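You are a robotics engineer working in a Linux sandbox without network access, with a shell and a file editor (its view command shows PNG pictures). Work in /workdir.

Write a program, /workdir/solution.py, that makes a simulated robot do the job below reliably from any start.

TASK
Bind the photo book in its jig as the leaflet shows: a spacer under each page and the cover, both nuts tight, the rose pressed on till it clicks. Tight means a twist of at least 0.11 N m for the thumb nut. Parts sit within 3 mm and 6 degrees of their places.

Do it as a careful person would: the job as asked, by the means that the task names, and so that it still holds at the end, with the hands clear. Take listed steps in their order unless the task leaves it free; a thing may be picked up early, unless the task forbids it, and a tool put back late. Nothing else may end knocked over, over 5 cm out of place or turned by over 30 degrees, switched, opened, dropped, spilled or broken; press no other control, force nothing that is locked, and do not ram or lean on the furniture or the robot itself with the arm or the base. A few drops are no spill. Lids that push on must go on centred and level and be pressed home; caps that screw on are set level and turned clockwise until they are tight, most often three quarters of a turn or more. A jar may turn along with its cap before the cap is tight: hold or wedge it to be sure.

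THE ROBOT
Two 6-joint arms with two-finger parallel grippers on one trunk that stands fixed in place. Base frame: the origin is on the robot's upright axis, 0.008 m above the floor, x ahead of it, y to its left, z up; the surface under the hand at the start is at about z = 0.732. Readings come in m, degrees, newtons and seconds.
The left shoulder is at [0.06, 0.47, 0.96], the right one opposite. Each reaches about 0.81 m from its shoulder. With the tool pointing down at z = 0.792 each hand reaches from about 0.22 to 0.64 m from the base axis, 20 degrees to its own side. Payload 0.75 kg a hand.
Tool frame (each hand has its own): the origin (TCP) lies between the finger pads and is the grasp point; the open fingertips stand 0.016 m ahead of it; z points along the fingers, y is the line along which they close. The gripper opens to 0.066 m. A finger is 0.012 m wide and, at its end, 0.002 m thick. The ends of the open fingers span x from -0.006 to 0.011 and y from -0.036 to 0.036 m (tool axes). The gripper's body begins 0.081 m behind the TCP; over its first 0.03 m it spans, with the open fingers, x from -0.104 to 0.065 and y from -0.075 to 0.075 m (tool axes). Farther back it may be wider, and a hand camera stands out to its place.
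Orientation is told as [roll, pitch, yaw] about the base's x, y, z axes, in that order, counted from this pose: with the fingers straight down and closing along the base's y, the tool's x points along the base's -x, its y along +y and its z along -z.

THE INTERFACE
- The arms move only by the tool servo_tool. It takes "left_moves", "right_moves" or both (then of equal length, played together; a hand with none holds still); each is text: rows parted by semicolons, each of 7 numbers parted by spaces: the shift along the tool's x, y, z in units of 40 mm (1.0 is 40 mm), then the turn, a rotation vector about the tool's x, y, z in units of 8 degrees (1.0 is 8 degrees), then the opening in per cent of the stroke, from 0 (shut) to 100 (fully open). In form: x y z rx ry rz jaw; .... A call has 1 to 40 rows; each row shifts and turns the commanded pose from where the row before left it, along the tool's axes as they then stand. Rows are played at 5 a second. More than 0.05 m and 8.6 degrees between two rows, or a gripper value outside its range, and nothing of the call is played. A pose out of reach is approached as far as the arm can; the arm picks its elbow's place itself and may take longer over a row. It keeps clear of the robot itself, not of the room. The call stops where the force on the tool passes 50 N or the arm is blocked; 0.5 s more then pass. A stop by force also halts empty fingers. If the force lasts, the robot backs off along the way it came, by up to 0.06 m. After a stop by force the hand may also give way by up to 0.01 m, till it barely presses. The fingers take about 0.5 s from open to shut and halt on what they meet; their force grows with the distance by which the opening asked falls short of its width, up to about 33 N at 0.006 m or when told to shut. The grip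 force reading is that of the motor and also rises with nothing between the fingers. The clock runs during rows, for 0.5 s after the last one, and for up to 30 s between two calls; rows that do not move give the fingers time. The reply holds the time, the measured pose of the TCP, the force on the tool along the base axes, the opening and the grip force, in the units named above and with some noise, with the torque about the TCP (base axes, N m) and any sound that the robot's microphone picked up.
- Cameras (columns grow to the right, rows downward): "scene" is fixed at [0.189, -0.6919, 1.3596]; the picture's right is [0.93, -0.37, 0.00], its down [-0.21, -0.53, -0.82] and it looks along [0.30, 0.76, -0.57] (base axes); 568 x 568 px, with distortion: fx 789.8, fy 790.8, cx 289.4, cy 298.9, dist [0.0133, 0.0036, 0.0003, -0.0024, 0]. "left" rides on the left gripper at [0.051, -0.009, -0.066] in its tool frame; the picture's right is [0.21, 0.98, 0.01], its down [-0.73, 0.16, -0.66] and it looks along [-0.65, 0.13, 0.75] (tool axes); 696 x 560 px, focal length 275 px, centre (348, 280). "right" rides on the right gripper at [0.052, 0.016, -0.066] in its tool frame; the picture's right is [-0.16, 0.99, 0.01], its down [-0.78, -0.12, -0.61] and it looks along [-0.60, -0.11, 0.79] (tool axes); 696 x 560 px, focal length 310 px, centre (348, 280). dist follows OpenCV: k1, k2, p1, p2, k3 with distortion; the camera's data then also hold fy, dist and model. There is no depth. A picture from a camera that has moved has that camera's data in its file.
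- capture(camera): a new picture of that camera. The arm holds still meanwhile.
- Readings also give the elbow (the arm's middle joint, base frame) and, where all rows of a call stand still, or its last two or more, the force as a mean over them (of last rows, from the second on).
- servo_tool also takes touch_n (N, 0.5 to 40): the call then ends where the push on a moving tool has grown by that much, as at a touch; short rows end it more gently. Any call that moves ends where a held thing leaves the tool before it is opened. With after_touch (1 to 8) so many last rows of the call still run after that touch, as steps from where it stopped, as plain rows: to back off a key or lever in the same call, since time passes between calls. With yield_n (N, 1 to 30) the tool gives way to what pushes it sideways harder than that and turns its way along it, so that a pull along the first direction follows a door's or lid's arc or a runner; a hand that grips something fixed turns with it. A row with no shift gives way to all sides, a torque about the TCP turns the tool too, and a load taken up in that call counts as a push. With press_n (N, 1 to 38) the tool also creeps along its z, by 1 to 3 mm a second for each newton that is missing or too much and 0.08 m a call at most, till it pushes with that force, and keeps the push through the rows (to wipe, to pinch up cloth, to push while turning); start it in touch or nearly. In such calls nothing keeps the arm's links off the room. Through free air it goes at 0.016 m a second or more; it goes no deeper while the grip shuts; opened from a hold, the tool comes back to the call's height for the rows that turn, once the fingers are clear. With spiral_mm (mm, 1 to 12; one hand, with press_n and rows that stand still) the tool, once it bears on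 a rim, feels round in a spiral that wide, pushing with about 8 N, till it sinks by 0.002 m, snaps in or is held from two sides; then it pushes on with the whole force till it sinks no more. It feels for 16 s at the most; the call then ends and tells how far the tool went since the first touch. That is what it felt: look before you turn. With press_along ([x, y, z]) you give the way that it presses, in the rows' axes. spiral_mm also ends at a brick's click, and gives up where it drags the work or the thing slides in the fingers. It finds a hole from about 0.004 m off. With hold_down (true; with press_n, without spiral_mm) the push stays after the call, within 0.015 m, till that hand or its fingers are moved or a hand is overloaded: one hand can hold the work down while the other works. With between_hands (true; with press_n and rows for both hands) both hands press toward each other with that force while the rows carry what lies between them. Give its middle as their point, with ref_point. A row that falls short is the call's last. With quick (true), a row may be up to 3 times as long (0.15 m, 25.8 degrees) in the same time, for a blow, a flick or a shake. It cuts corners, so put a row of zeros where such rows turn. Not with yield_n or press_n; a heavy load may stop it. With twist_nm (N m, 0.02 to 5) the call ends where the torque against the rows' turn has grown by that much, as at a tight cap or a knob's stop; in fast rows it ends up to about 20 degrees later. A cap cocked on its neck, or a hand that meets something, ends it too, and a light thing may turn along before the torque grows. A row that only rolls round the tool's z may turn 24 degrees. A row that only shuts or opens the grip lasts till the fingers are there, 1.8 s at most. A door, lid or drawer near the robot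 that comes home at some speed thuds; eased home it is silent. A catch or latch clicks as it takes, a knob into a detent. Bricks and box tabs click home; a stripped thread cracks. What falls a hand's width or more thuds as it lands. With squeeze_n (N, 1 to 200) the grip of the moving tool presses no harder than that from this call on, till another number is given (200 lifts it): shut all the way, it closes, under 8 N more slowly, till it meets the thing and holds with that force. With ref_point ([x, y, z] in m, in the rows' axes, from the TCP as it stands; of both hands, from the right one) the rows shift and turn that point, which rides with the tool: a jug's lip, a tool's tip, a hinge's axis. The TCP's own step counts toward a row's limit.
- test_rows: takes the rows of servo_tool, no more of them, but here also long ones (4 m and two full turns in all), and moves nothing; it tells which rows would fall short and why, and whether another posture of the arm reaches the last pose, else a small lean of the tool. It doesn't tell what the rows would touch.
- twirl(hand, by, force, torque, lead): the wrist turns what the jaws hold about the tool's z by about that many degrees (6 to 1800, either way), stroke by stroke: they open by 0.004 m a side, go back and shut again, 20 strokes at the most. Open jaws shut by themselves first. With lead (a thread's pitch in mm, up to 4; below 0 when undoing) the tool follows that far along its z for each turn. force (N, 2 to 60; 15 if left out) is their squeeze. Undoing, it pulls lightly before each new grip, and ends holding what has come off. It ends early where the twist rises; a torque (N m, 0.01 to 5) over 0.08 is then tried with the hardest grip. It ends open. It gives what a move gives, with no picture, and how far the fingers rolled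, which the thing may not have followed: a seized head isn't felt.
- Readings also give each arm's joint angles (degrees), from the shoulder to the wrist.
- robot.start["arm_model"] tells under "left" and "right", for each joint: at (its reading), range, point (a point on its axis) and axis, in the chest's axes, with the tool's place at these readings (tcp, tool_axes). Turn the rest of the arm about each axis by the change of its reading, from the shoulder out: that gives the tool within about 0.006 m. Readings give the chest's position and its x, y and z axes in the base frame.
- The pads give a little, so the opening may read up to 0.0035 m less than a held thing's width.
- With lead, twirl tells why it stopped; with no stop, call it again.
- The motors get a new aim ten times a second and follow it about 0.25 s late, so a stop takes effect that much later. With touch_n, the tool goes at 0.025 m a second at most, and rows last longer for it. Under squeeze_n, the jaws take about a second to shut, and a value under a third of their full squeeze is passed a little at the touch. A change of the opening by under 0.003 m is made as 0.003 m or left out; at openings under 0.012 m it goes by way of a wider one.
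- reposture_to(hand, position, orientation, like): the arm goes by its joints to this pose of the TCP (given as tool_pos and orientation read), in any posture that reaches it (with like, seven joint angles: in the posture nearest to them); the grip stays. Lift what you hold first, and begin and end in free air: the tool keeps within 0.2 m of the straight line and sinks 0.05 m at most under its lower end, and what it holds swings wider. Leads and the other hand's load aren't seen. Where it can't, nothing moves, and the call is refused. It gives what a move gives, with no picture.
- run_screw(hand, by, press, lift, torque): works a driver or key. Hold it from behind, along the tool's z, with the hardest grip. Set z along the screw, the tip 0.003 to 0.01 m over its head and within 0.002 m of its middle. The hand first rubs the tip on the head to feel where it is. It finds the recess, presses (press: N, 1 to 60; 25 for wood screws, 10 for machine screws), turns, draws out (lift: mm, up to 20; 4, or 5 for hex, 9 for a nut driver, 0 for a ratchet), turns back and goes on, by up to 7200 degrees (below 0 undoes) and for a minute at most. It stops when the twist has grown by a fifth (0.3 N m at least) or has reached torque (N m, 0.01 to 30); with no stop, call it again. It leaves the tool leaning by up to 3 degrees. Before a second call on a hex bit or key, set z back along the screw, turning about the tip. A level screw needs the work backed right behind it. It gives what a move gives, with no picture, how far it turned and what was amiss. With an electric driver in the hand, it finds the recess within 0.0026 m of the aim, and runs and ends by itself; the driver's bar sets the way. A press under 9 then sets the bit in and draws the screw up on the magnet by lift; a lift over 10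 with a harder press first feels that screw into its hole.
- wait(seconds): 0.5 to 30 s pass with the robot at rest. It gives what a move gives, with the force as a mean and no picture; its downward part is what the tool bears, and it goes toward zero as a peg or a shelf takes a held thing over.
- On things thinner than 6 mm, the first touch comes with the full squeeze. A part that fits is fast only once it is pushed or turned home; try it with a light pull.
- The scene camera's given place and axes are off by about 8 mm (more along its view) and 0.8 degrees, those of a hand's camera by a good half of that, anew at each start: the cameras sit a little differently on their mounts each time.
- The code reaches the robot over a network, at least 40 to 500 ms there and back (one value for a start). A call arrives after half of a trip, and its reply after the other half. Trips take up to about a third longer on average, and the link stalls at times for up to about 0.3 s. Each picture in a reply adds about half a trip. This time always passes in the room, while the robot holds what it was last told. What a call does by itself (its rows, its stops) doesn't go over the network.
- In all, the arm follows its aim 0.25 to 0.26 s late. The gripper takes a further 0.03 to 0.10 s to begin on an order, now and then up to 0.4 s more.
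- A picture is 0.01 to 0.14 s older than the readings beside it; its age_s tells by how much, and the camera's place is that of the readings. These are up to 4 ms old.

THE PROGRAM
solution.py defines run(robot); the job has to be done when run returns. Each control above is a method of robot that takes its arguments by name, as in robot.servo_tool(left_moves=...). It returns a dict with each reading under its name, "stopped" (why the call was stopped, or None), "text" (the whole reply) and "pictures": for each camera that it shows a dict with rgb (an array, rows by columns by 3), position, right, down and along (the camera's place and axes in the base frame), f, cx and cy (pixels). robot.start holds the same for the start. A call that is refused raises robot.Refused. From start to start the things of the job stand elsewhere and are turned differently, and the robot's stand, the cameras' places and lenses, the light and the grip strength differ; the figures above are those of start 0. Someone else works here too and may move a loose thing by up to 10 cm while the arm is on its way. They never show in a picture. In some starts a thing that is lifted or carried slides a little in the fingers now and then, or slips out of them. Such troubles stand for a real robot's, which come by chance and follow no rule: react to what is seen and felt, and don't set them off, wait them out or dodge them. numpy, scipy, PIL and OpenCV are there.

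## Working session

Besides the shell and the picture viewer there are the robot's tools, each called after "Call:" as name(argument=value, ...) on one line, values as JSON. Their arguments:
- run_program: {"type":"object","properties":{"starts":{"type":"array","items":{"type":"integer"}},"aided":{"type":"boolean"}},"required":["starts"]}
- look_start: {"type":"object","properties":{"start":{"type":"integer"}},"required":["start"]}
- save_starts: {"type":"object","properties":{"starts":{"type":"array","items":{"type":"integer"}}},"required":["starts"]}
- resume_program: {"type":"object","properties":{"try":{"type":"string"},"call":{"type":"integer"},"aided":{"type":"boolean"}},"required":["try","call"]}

Start 0 reads:
t: 0.0
left_tool_pos: [0.4724, 0.3346, 0.9641]
left_orientation: [0.4, 1.0, -0.2]
left_contact_force: [0.6, -0.2, 0.1]
left_torque: [0.0, -0.09, 0.0]
left_opening: 0.066
left_grip_force: 0.1
left_joint angles: [18.2, 17.1, 0.0, 85.5, 0.0, 78.5, 18.0]
left_elbow: [0.198, 0.4252, 1.2288]
right_tool_pos: [0.3291, -0.1268, 1.0459]
right_orientation: [-0.8, 0.6, 0.2]
right_contact_force: [-0.5, -0.1, 0.0]
right_torque: [0.0, -0.03, -0.01]
right_opening: 0.066
right_grip_force: 0.0
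right_joint angles: [51.9, 16.0, 0.0, 71.4, 0.0, 93.6, 51.7]
right_elbow: [0.1459, -0.3599, 1.232]
chest position: [0.0001, -0.0, 0.96]
chest axes: [[1.0, 0.0, 0.0], [0.0, 1.0, 0.0], [0.0, 0.0, 1.0]]
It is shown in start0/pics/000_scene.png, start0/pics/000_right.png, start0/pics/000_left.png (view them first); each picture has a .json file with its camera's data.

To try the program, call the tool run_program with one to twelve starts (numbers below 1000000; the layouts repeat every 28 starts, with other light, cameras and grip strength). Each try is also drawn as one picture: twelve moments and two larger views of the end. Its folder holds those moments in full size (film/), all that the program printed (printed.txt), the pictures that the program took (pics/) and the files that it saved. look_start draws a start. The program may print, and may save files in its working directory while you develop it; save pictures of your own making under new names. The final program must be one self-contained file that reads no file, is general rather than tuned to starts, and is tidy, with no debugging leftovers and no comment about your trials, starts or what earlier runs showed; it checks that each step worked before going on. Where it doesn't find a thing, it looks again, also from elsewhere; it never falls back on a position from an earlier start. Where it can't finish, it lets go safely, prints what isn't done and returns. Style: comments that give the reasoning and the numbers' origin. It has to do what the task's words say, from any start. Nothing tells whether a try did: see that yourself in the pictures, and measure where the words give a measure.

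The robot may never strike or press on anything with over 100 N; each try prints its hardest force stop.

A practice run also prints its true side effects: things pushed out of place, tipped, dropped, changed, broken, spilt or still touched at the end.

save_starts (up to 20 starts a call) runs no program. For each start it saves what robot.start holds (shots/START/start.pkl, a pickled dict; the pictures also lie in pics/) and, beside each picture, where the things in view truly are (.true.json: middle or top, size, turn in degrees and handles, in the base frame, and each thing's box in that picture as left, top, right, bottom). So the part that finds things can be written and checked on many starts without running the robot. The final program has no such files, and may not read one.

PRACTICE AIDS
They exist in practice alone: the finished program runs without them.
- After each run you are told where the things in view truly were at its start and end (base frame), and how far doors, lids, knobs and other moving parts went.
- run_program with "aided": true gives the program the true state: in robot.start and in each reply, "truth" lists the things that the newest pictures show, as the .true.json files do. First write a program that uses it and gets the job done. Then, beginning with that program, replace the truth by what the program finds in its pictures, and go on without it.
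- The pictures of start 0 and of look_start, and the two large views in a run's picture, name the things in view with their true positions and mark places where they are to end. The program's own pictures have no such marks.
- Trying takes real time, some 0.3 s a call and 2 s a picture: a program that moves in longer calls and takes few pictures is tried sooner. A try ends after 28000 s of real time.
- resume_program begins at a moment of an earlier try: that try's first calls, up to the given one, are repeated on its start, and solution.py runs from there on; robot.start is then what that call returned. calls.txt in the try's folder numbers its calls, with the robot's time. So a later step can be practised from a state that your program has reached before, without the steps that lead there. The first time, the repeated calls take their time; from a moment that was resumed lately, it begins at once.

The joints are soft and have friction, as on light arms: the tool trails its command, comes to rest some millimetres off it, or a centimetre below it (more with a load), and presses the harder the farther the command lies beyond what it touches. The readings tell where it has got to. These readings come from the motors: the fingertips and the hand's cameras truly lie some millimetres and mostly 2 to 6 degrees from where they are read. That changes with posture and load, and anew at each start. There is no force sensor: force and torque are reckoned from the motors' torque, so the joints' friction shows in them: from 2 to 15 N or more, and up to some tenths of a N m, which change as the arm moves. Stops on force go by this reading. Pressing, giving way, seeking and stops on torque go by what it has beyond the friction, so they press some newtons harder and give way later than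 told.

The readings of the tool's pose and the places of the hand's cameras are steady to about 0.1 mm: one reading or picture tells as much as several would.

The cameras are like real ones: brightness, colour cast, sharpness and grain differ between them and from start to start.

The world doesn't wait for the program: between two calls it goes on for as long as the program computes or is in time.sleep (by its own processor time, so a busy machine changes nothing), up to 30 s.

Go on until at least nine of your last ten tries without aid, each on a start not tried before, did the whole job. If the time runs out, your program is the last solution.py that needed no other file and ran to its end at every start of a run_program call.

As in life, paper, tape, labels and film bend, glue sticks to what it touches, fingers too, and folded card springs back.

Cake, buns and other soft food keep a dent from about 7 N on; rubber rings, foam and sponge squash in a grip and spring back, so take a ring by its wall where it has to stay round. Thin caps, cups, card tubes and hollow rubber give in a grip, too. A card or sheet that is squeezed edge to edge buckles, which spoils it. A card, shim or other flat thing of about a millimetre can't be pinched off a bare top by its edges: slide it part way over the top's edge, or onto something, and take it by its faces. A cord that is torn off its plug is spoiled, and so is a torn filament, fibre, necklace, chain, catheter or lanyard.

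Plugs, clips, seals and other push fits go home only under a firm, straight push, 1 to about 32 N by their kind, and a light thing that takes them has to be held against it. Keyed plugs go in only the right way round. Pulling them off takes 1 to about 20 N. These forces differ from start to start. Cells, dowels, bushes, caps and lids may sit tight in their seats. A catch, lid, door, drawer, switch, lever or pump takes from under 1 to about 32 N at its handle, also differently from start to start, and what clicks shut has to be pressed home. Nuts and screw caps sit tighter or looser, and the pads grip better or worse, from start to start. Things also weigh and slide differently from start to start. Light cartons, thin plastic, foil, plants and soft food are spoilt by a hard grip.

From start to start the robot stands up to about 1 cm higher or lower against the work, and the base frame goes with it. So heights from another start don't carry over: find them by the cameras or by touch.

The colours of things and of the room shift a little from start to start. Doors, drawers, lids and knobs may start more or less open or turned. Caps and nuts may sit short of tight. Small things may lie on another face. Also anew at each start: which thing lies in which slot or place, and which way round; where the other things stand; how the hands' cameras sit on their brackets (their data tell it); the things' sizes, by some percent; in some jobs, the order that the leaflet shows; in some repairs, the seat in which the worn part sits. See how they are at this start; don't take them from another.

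```bash
cd /workdir; ls -laR . | head -50; cat start0/pics/*.json; nproc; python3 -c "import sys,cv2,numpy,scipy;print(sys.version,cv2.__version__,numpy.__version__,scipy.__version__)"
```

```text
.:
total 16
drwxr-xr-x  4 agent agent 4096 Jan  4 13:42 .
drwxr-xr-x 22 root  root  4096 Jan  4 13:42 ..
drwxr-xr-x  2 agent agent 4096 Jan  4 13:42 pics
drwxr-xr-x  3 agent agent 4096 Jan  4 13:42 start0

./pics:
total 8
drwxr-xr-x 2 agent agent 4096 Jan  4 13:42 .
drwxr-xr-x 4 agent agent 4096 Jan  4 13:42 ..

./start0:
total 12
drwxr-xr-x 3 agent agent 4096 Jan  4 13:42 .
drwxr-xr-x 4 agent agent 4096 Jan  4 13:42 ..
drwxr-xr-x 2 agent agent 4096 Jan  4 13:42 pics

./start0/pics:
total 1720
drwxr-xr-x 2 agent agent   4096 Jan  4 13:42 .
drwxr-xr-x 3 agent agent   4096 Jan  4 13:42 ..
-rw-r--r-- 1 agent agent    198 Jan  1  1970 000_left.json
-rw-r--r-- 1 agent agent 577549 Jan  1  1970 000_left.png
-rw-r--r-- 1 agent agent    200 Jan  1  1970 000_right.json
-rw-r--r-- 1 agent agent 583026 Jan  1  1970 000_right.png
-rw-r--r-- 1 agent agent    275 Jan  1  1970 000_scene.json
-rw-r--r-- 1 agent agent 569873 Jan  1  1970 000_scene.png
{"position": [0.4227, 0.3266, 1.0309], "right": [-0.2077, 0.9782, -0.0016], "down": [0.7433, 0.1589, 0.6499], "along": [0.6359, 0.1339, -0.7601], "f": 274.6, "cx": 348.0, "cy": 280.0, "age_s": 0.04}{"position": [0.2774, -0.1094, 1.1128], "right": [0.1564, 0.9873, -0.0286], "down": [0.793, -0.1082, 0.5996], "along": [0.5888, -0.1165, -0.7998], "f": 310.5, "cx": 348.0, "cy": 280.0, "age_s": 0.019}{"position": [0.189, -0.6919, 1.3596], "right": [0.9306, -0.3659, 0.0], "down": [-0.2092, -0.532, -0.8205], "along": [0.3002, 0.7636, -0.5717], "f": 789.8, "cx": 289.4, "cy": 298.9, "fy": 790.8, "dist": [0.0133, 0.0036, 0.0003, -0.0024, 0], "model": "radial",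 "age_s": 0.045}2
3.13.15 (main, Aug  5 2026, 12:25:43) [GCC 15.3.0] 4.12.0 2.3.5 1.16.1
```

View /workdir/start0/pics/000_scene.png

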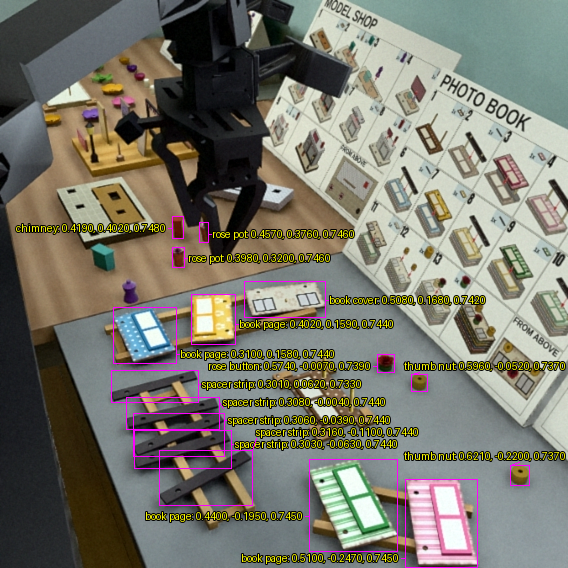

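View /workdir/start0/pics/000_right.png

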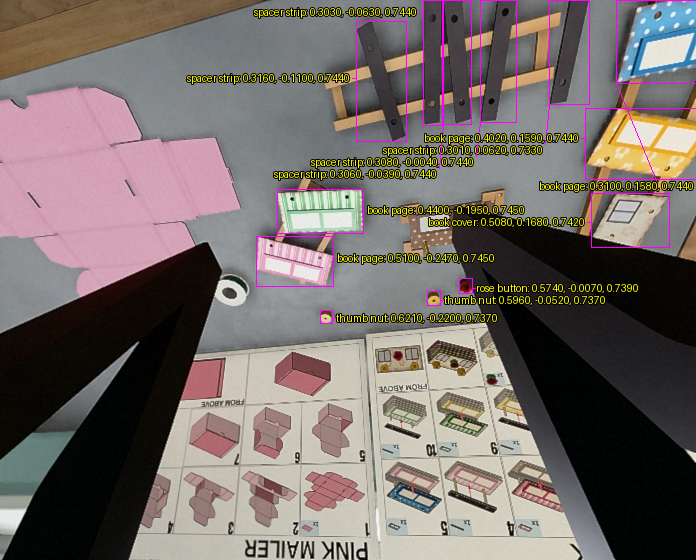

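View /workdir/start0/pics/000_left.png

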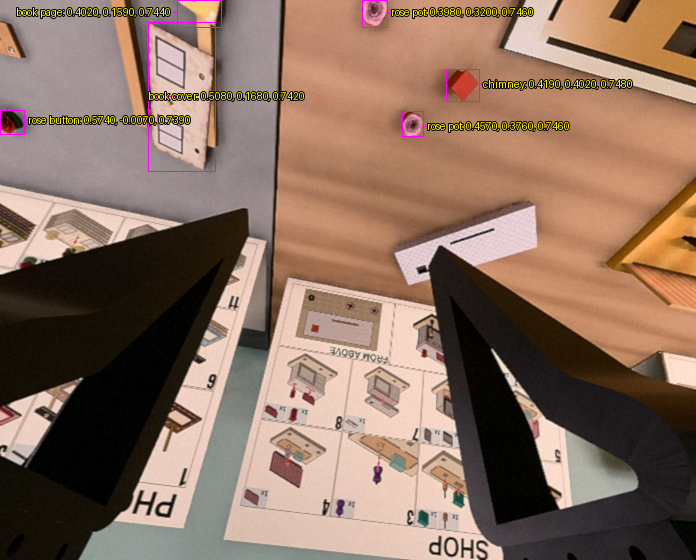

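Call:
save_starts(starts=[0,1,2,3,4,5,6,7,8,9,10,11,12,13])

```text
shots/0: start.pkl, pics/000_scene.true.json, pics/000_right.true.json, pics/000_left.true.json
shots/1: start.pkl, pics/000_scene.true.json, pics/000_right.true.json, pics/000_left.true.json
shots/2: start.pkl, pics/000_scene.true.json, pics/000_right.true.json, pics/000_left.true.json
shots/3: start.pkl, pics/000_scene.true.json, pics/000_right.true.json, pics/000_left.true.json
shots/4: start.pkl, pics/000_scene.true.json, pics/000_right.true.json, pics/000_left.true.json
shots/5: start.pkl, pics/000_scene.true.json, pics/000_right.true.json, pics/000_left.true.json
shots/6: start.pkl, pics/000_scene.true.json, pics/000_right.true.json, pics/000_left.true.json
shots/7: start.pkl, pics/000_scene.true.json, pics/000_right.true.json, pics/000_left.true.json
shots/8: start.pkl, pics/000_scene.true.json, pics/000_right.true.json, pics/000_left.true.json
shots/9: start.pkl, pics/000_scene.true.json, pics/000_right.true.json, pics/000_left.true.json
shots/10: start.pkl, pics/000_scene.true.json, pics/000_right.true.json, pics/000_left.true.json
shots/11: start.pkl, pics/000_scene.true.json, pics/000_right.true.json, pics/000_left.true.json
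shots/12: start.pkl, pics/000_scene.true.json, pics/000_right.true.json, pics/000_left.true.json
shots/13: start.pkl, pics/000_scene.true.json, pics/000_right.true.json, pics/000_left.true.json
```

```bash
cd /workdir; ls -R shots/0; cat shots/0/pics/000_scene.true.json; echo; cat shots/0/pics/000_right.true.json; python3 -c "
import pickle
s=pickle.load(open('shots/0/start.pkl','rb'))
for k,v in s.items():
    if k=='pictures':
        for c,p in v.items(): print(c,{a:(b.shape if a=='rgb' else b) for a,b in p.items()})
    else: print(k,':',v)
"
```

```text
shots/0:
pics
start.pkl

shots/0/pics:
000_left.json
000_left.png
000_left.true.json
000_right.json
000_right.png
000_right.true.json
000_scene.json
000_scene.png
000_scene.true.json
{"time_s": 0.0, "things": [{"name": "spacer strip", "centre": [0.301, 0.062, 0.733], "size": [0.102, 0.015, 0.004], "yaw": 2.0, "tilt": 0, "foot_top_z": [0.731, 0.735], "box": [111, 370, 198, 402]}, {"name": "book page", "centre": [0.51, -0.247, 0.745], "size": [0.102, 0.054, 0.007], "yaw": 68.0, "tilt": 0, "foot_top_z": [0.742, 0.749], "box": [405, 479, 477, 567]}, {"name": "spacer strip", "centre": [0.308, -0.004, 0.744], "size": [0.102, 0.015, 0.004], "yaw": -2.0, "tilt": 0, "foot_top_z": [0.742, 0.746], "box": [126, 397, 219, 429]}, {"name": "book page", "centre": [0.31, 0.158, 0.744], "size": [0.102, 0.054, 0.007], "yaw": 93.0, "tilt": 0, "foot_top_z": [0.741, 0.747], "box": [113, 307, 176, 363]}, {"name": "spacer strip", "centre": [0.306, -0.039, 0.744], "size": [0.102, 0.015, 0.004], "yaw": 10.0, "tilt": 0, "foot_top_z": [0.742, 0.746], "box": [133, 413, 224, 456]}, {"name": "book page", "centre": [0.402, 0.159, 0.744], "size": [0.102, 0.054, 0.007], "yaw": -105.0, "tilt": 0, "foot_top_z": [0.741, 0.747], "box": [191, 294, 235,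 344]}, {"name": "spacer strip", "centre": [0.303, -0.063, 0.744], "size": [0.102, 0.015, 0.004], "yaw": 1.0, "tilt": 0, "foot_top_z": [0.742, 0.746], "box": [134, 430, 231, 468]}, {"name": "book page", "centre": [0.44, -0.195, 0.745], "size": [0.102, 0.054, 0.007], "yaw": 86.0, "tilt": 0, "foot_top_z": [0.742, 0.749], "box": [309, 459, 397, 551]}, {"name": "spacer strip", "centre": [0.316, -0.11, 0.744], "size": [0.102, 0.015, 0.004], "yaw": 16.0, "tilt": 0, "foot_top_z": [0.742, 0.746], "box": [159, 450, 252, 505]}, {"name": "book cover", "centre": [0.508, 0.168, 0.742], "size": [0.102, 0.054, 0.007], "yaw": -8.0, "tilt": 6, "foot_top_z": [0.735, 0.75], "box": [244, 281, 325, 317]}, {"name": "thumb nut", "centre": [0.596, -0.052, 0.737], "size": [0.018, 0.018, 0.011], "yaw": -133.0, "tilt": 0, "foot_top_z": [0.731, 0.743], "box": [411, 374, 427, 391]}, {"name": "thumb nut", "centre": [0.621, -0.22, 0.737], "size": [0.018, 0.018, 0.011], "yaw": -175.0, "tilt": 0, "foot_top_z": [0.731, 0.743], "box": [510, 465, 529, 485]}, {"name": "rose button", "centre": [0.574, -0.007, 0.739], "size": [0.022, 0.021, 0.015], "yaw": -81.0, "tilt": 0, "foot_top_z": [0.731, 0.746], "box": [377, 354, 394, 372]}, {"name": "rose pot", "centre": [0.457, 0.376, 0.746], "size": [0.018, 0.018, 0.029], "yaw": -96.0, "tilt": 0, "foot_top_z": [0.731, 0.76], "box": [199, 222, 208, 242]}, {"name": "rose pot", "centre": [0.398, 0.32, 0.746], "size": [0.018, 0.018, 0.029], "yaw": -50.0, "tilt": 0, "foot_top_z": [0.731, 0.76], "box": [172, 247, 184, 267]}, {"name": "chimney", "centre": [0.419, 0.402, 0.748], "size": [0.015, 0.015, 0.032], "yaw": -111.0, "tilt": 0, "foot_top_z": [0.731, 0.764], "box": [172, 216, 183, 238]}]}
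{"time_s": 0.0, "things": [{"name": "spacer strip", "centre": [0.301, 0.062, 0.733], "size": [0.102, 0.015, 0.004], "yaw": 2.0, "tilt": 0, "foot_top_z": [0.731, 0.735], "box": [549, 0, 589, 104]}, {"name": "book page", "centre": [0.51, -0.247, 0.745], "size": [0.102, 0.054, 0.007], "yaw": 68.0, "tilt": 0, "foot_top_z": [0.742, 0.749], "box": [256, 236, 333, 286]}, {"name": "spacer strip", "centre": [0.308, -0.004, 0.744], "size": [0.102, 0.015, 0.004], "yaw": -2.0, "tilt": 0, "foot_top_z": [0.742, 0.746], "box": [480, 0, 516, 122]}, {"name": "book page", "centre": [0.31, 0.158, 0.744], "size": [0.102, 0.054, 0.007], "yaw": 93.0, "tilt": 0, "foot_top_z": [0.741, 0.747], "box": [616, 0, 696, 83]}, {"name": "spacer strip", "centre": [0.306, -0.039, 0.744], "size": [0.102, 0.015, 0.004], "yaw": 10.0, "tilt": 0, "foot_top_z": [0.742, 0.746], "box": [443, 0, 471, 124]}, {"name": "book page", "centre": [0.402, 0.159, 0.744], "size": [0.102, 0.054, 0.007], "yaw": -105.0, "tilt": 0, "foot_top_z": [0.741, 0.747], "box": [585, 108, 696, 179]}, {"name": "spacer strip", "centre": [0.303, -0.063, 0.744], "size": [0.102, 0.015, 0.004], "yaw": 1.0, "tilt": 0, "foot_top_z": [0.742, 0.746], "box": [423, 0, 442, 125]}, {"name": "book page", "centre": [0.44, -0.195, 0.745], "size": [0.102, 0.054, 0.007], "yaw": 86.0, "tilt": 0, "foot_top_z": [0.742, 0.749], "box": [277, 189, 363, 233]}, {"name": "spacer strip", "centre": [0.316, -0.11, 0.744], "size": [0.102, 0.015, 0.004], "yaw": 16.0, "tilt": 0, "foot_top_z": [0.742, 0.746], "box": [356, 21, 406, 141]}, {"name": "book cover", "centre": [0.508, 0.168, 0.742], "size": [0.102, 0.054, 0.007], "yaw": -8.0, "tilt": 6, "foot_top_z": [0.735, 0.75], "box": [591, 193, 669, 247]}, {"name": "thumb nut", "centre": [0.596, -0.052, 0.737], "size": [0.018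, 0.018, 0.011], "yaw": -133.0, "tilt": 0, "foot_top_z": [0.731, 0.743], "box": [427, 291, 440, 305]}, {"name": "thumb nut", "centre": [0.621, -0.22, 0.737], "size": [0.018, 0.018, 0.011], "yaw": -175.0, "tilt": 0, "foot_top_z": [0.731, 0.743], "box": [320, 310, 332, 323]}, {"name": "rose button", "centre": [0.574, -0.007, 0.739], "size": [0.022, 0.021, 0.015], "yaw": -81.0, "tilt": 0, "foot_top_z": [0.731, 0.746], "box": [459, 278, 472, 293]}, {"name": "rose pot", "centre": [0.457, 0.376, 0.746], "size": [0.018, 0.018, 0.029], "yaw": -96.0, "tilt": 0, "foot_top_z": [0.731, 0.76]}, {"name": "rose pot", "centre": [0.398, 0.32, 0.746], "size": [0.018, 0.018, 0.029], "yaw": -50.0, "tilt": 0, "foot_top_z": [0.731, 0.76]}, {"name": "chimney", "centre": [0.419, 0.402, 0.748], "size": [0.015, 0.015, 0.032], "yaw": -111.0, "tilt": 0, "foot_top_z": [0.731, 0.764]}]}stopped : None
text : t: 0.0
left_tool_pos: [0.4724, 0.3346, 0.9641]
left_orientation: [0.4, 1.0, -0.2]
left_contact_force: [0.6, -0.2, 0.1]
left_torque: [0.0, -0.09, 0.0]
left_opening: 0.066
left_grip_force: 0.1
left_joint angles: [18.2, 17.1, 0.0, 85.5, 0.0, 78.5, 18.0]
left_elbow: [0.198, 0.4252, 1.2288]
right_tool_pos: [0.3291, -0.1268, 1.0459]
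right_orientation: [-0.8, 0.6, 0.2]
right_contact_force: [-0.5, -0.1, 0.0]
right_torque: [0.0, -0.03, -0.01]
right_opening: 0.066
right_grip_force: 0.0
right_joint angles: [51.9, 16.0, 0.0, 71.4, 0.0, 93.6, 51.7]
right_elbow: [0.1459, -0.3599, 1.232]
chest position: [0.0001, -0.0, 0.96]
chest axes: [[1.0, 0.0, 0.0], [0.0, 1.0, 0.0], [0.0, 0.0, 1.0]]
t : 0.0
left_tool_pos : [0.4724, 0.3346, 0.9641]
left_orientation : [0.4, 1.0, -0.2]
left_contact_force : [0.6, -0.2, 0.1]
left_torque : [0.0, -0.09, 0.0]
left_opening : 0.066
left_grip_force : 0.1
left_joint angles : [18.2, 17.1, 0.0, 85.5, 0.0, 78.5, 18.0]
left_elbow : [0.198, 0.4252, 1.2288]
right_tool_pos : [0.3291, -0.1268, 1.0459]
right_orientation : [-0.8, 0.6, 0.2]
right_contact_force : [-0.5, -0.1, 0.0]
right_torque : [0.0, -0.03, -0.01]
right_opening : 0.066
right_grip_force : 0.0
right_joint angles : [51.9, 16.0, 0.0, 71.4, 0.0, 93.6, 51.7]
right_elbow : [0.1459, -0.3599, 1.232]
chest position : [0.0001, -0.0, 0.96]
chest axes : [[1.0, 0.0, 0.0], [0.0, 1.0, 0.0], [0.0, 0.0, 1.0]]
scene {'position': array([ 0.189 , -0.6919,  1.3596]), 'right': array([ 0.9306, -0.3659,  0.    ]), 'down': array([-0.2092, -0.532 , -0.8205]), 'along': array([ 0.3002,  0.7636, -0.5717]), 'f': 789.8, 'cx': 289.4, 'cy': 298.9, 'fy': 790.8, 'dist': array([ 0.0133,  0.0036,  0.0003, -0.0024,  0.    ]), 'model': 'radial', 'age_s': 0.045, 'rgb': (568, 568, 3)}
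right {'position': array([ 0.2774, -0.1094,  1.1128]), 'right': array([ 0.1564,  0.9873, -0.0286]), 'down': array([ 0.793 , -0.1082,  0.5996]), 'along': array([ 0.5888, -0.1165, -0.7998]), 'f': 310.5, 'cx': 348.0, 'cy': 280.0, 'age_s': 0.019, 'rgb': (560, 696, 3)}
left {'position': array([0.4227, 0.3266, 1.0309]), 'right': array([-0.2077,  0.9782, -0.0016]), 'down': array([0.7433, 0.1589, 0.6499]), 'along': array([ 0.6359,  0.1339, -0.7601]), 'f': 274.6, 'cx': 348.0, 'cy': 280.0, 'age_s': 0.04, 'rgb': (560, 696, 3)}
arm_model : {'left': {'at': [18.19, 17.09, 0.0, 85.54, -0.04, 78.46, 17.99], 'range': [[-175.0, 175.0], [-104.0, 70.0], [0.0, 0.0], [2.0, 178.0], [-175.0, 175.0], [-105.0, 126.0], [-175.0, 175.0]], 'point': [[0.06, 0.47, -0.0481], [0.06, 0.47, 0.0], [0.06, 0.47, 0.0], [0.1978, 0.4247, 0.2693], [0.3832, 0.3638, 0.2256], [0.4759, 0.3333, 0.2037], [0.4741, 0.334, 0.099]], 'axis': [[0.0, 0.0, -1.0], [0.3122, 0.95, 0.0], [0.0, 0.0, 0.0], [0.3122, 0.95, 0.0], [-0.927, 0.3047, 0.2186], [0.3123, 0.95, 0.0007], [0.0177, -0.0065, 0.9998]], 'slides': [False, False, False, False, False, False, False], 'tcp': [0.4725, 0.3346, 0.004], 'tool_axes': [[-0.9999, 0.0029, 0.0169], [0.003, 1.0, 0.0065], [-0.0169, 0.0065, -0.9998]]}, 'right': {'at': [51.91, 15.97, 0.0, 71.44, 0.01, 93.56, 51.65], 'range': [[-175.0, 175.0], [-104.0, 70.0], [0.0, 0.0], [2.0, 178.0], [-175.0, 175.0], [-105.0, 126.0], [-175.0, 175.0]], 'point': [[0.06, -0.47, -0.048], [0.06, -0.47, 0.0], [0.06, -0.47, 0.0], [0.1463, -0.36, 0.272], [0.2695, -0.2027, 0.2811], [0.3312, -0.1241, 0.2856], [0.33, -0.1255, 0.1809]], 'axis': [[0.0, 0.0, 1.0], [-0.787, 0.617, 0.0], [0.0, 0.0, 0.0], [-0.787, 0.617, 0.0], [0.6163, 0.7862, 0.0452], [-0.787, 0.617, 0.0001], [-0.0105, -0.0133, -0.9999]], 'slides': [False, False, False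, False, False, False, False], 'tcp': [0.3291, -0.1268, 0.0859], 'tool_axes': [[-0.9999, -0.0036, 0.0098], [-0.0037, 0.9999, -0.0133], [-0.0097, -0.0133, -0.9999]]}}
```

Call:
save_starts(starts=[14,15,16,17])

```text
shots/14: start.pkl, pics/000_scene.true.json, pics/000_right.true.json, pics/000_left.true.json
shots/15: start.pkl, pics/000_scene.true.json, pics/000_right.true.json, pics/000_left.true.json
shots/16: start.pkl, pics/000_scene.true.json, pics/000_right.true.json, pics/000_left.true.json
shots/17: start.pkl, pics/000_scene.true.json, pics/000_right.true.json, pics/000_left.true.json
```

```bash
cd /workdir; mkdir -p v; cat > mont.py <<'E'
import cv2,numpy as np,sys
def mont(files,out,cols,scale=1.0,crop=None):
    ims=[]
    for f in files:
        im=cv2.imread(f) if isinstance(f,str) else f
        if crop: im=im[crop[1]:crop[3],crop[0]:crop[2]]
        if scale!=1: im=cv2.resize(im,None,fx=scale,fy=scale,interpolation=cv2.INTER_CUBIC if scale>1 else cv2.INTER_AREA)
        ims.append(im)
    h=max(i.shape[0] for i in ims);w=max(i.shape[1] for i in ims)
    rows=(len(ims)+cols-1)//cols
    o=np.zeros((rows*h,cols*w,3),np.uint8)
    for k,im in enumerate(ims):
        o[k//cols*h:k//cols*h+im.shape[0],k%cols*w:k%cols*w+im.shape[1]]=im
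    cv2.imwrite(out,o)
E
python3 -c "
from mont import *
mont([f'shots/{i}/pics/000_scene.png' for i in range(0,6)],'v/a.png',3)
mont([f'shots/{i}/pics/000_scene.png' for i in range(6,12)],'v/b.png',3)
mont([f'shots/{i}/pics/000_scene.png' for i in range(12,18)],'v/c.png',3)
mont([f'shots/0/pics/000_scene.png'],'v/d.png',1,2.5)
"
```

```text
(no output)
```

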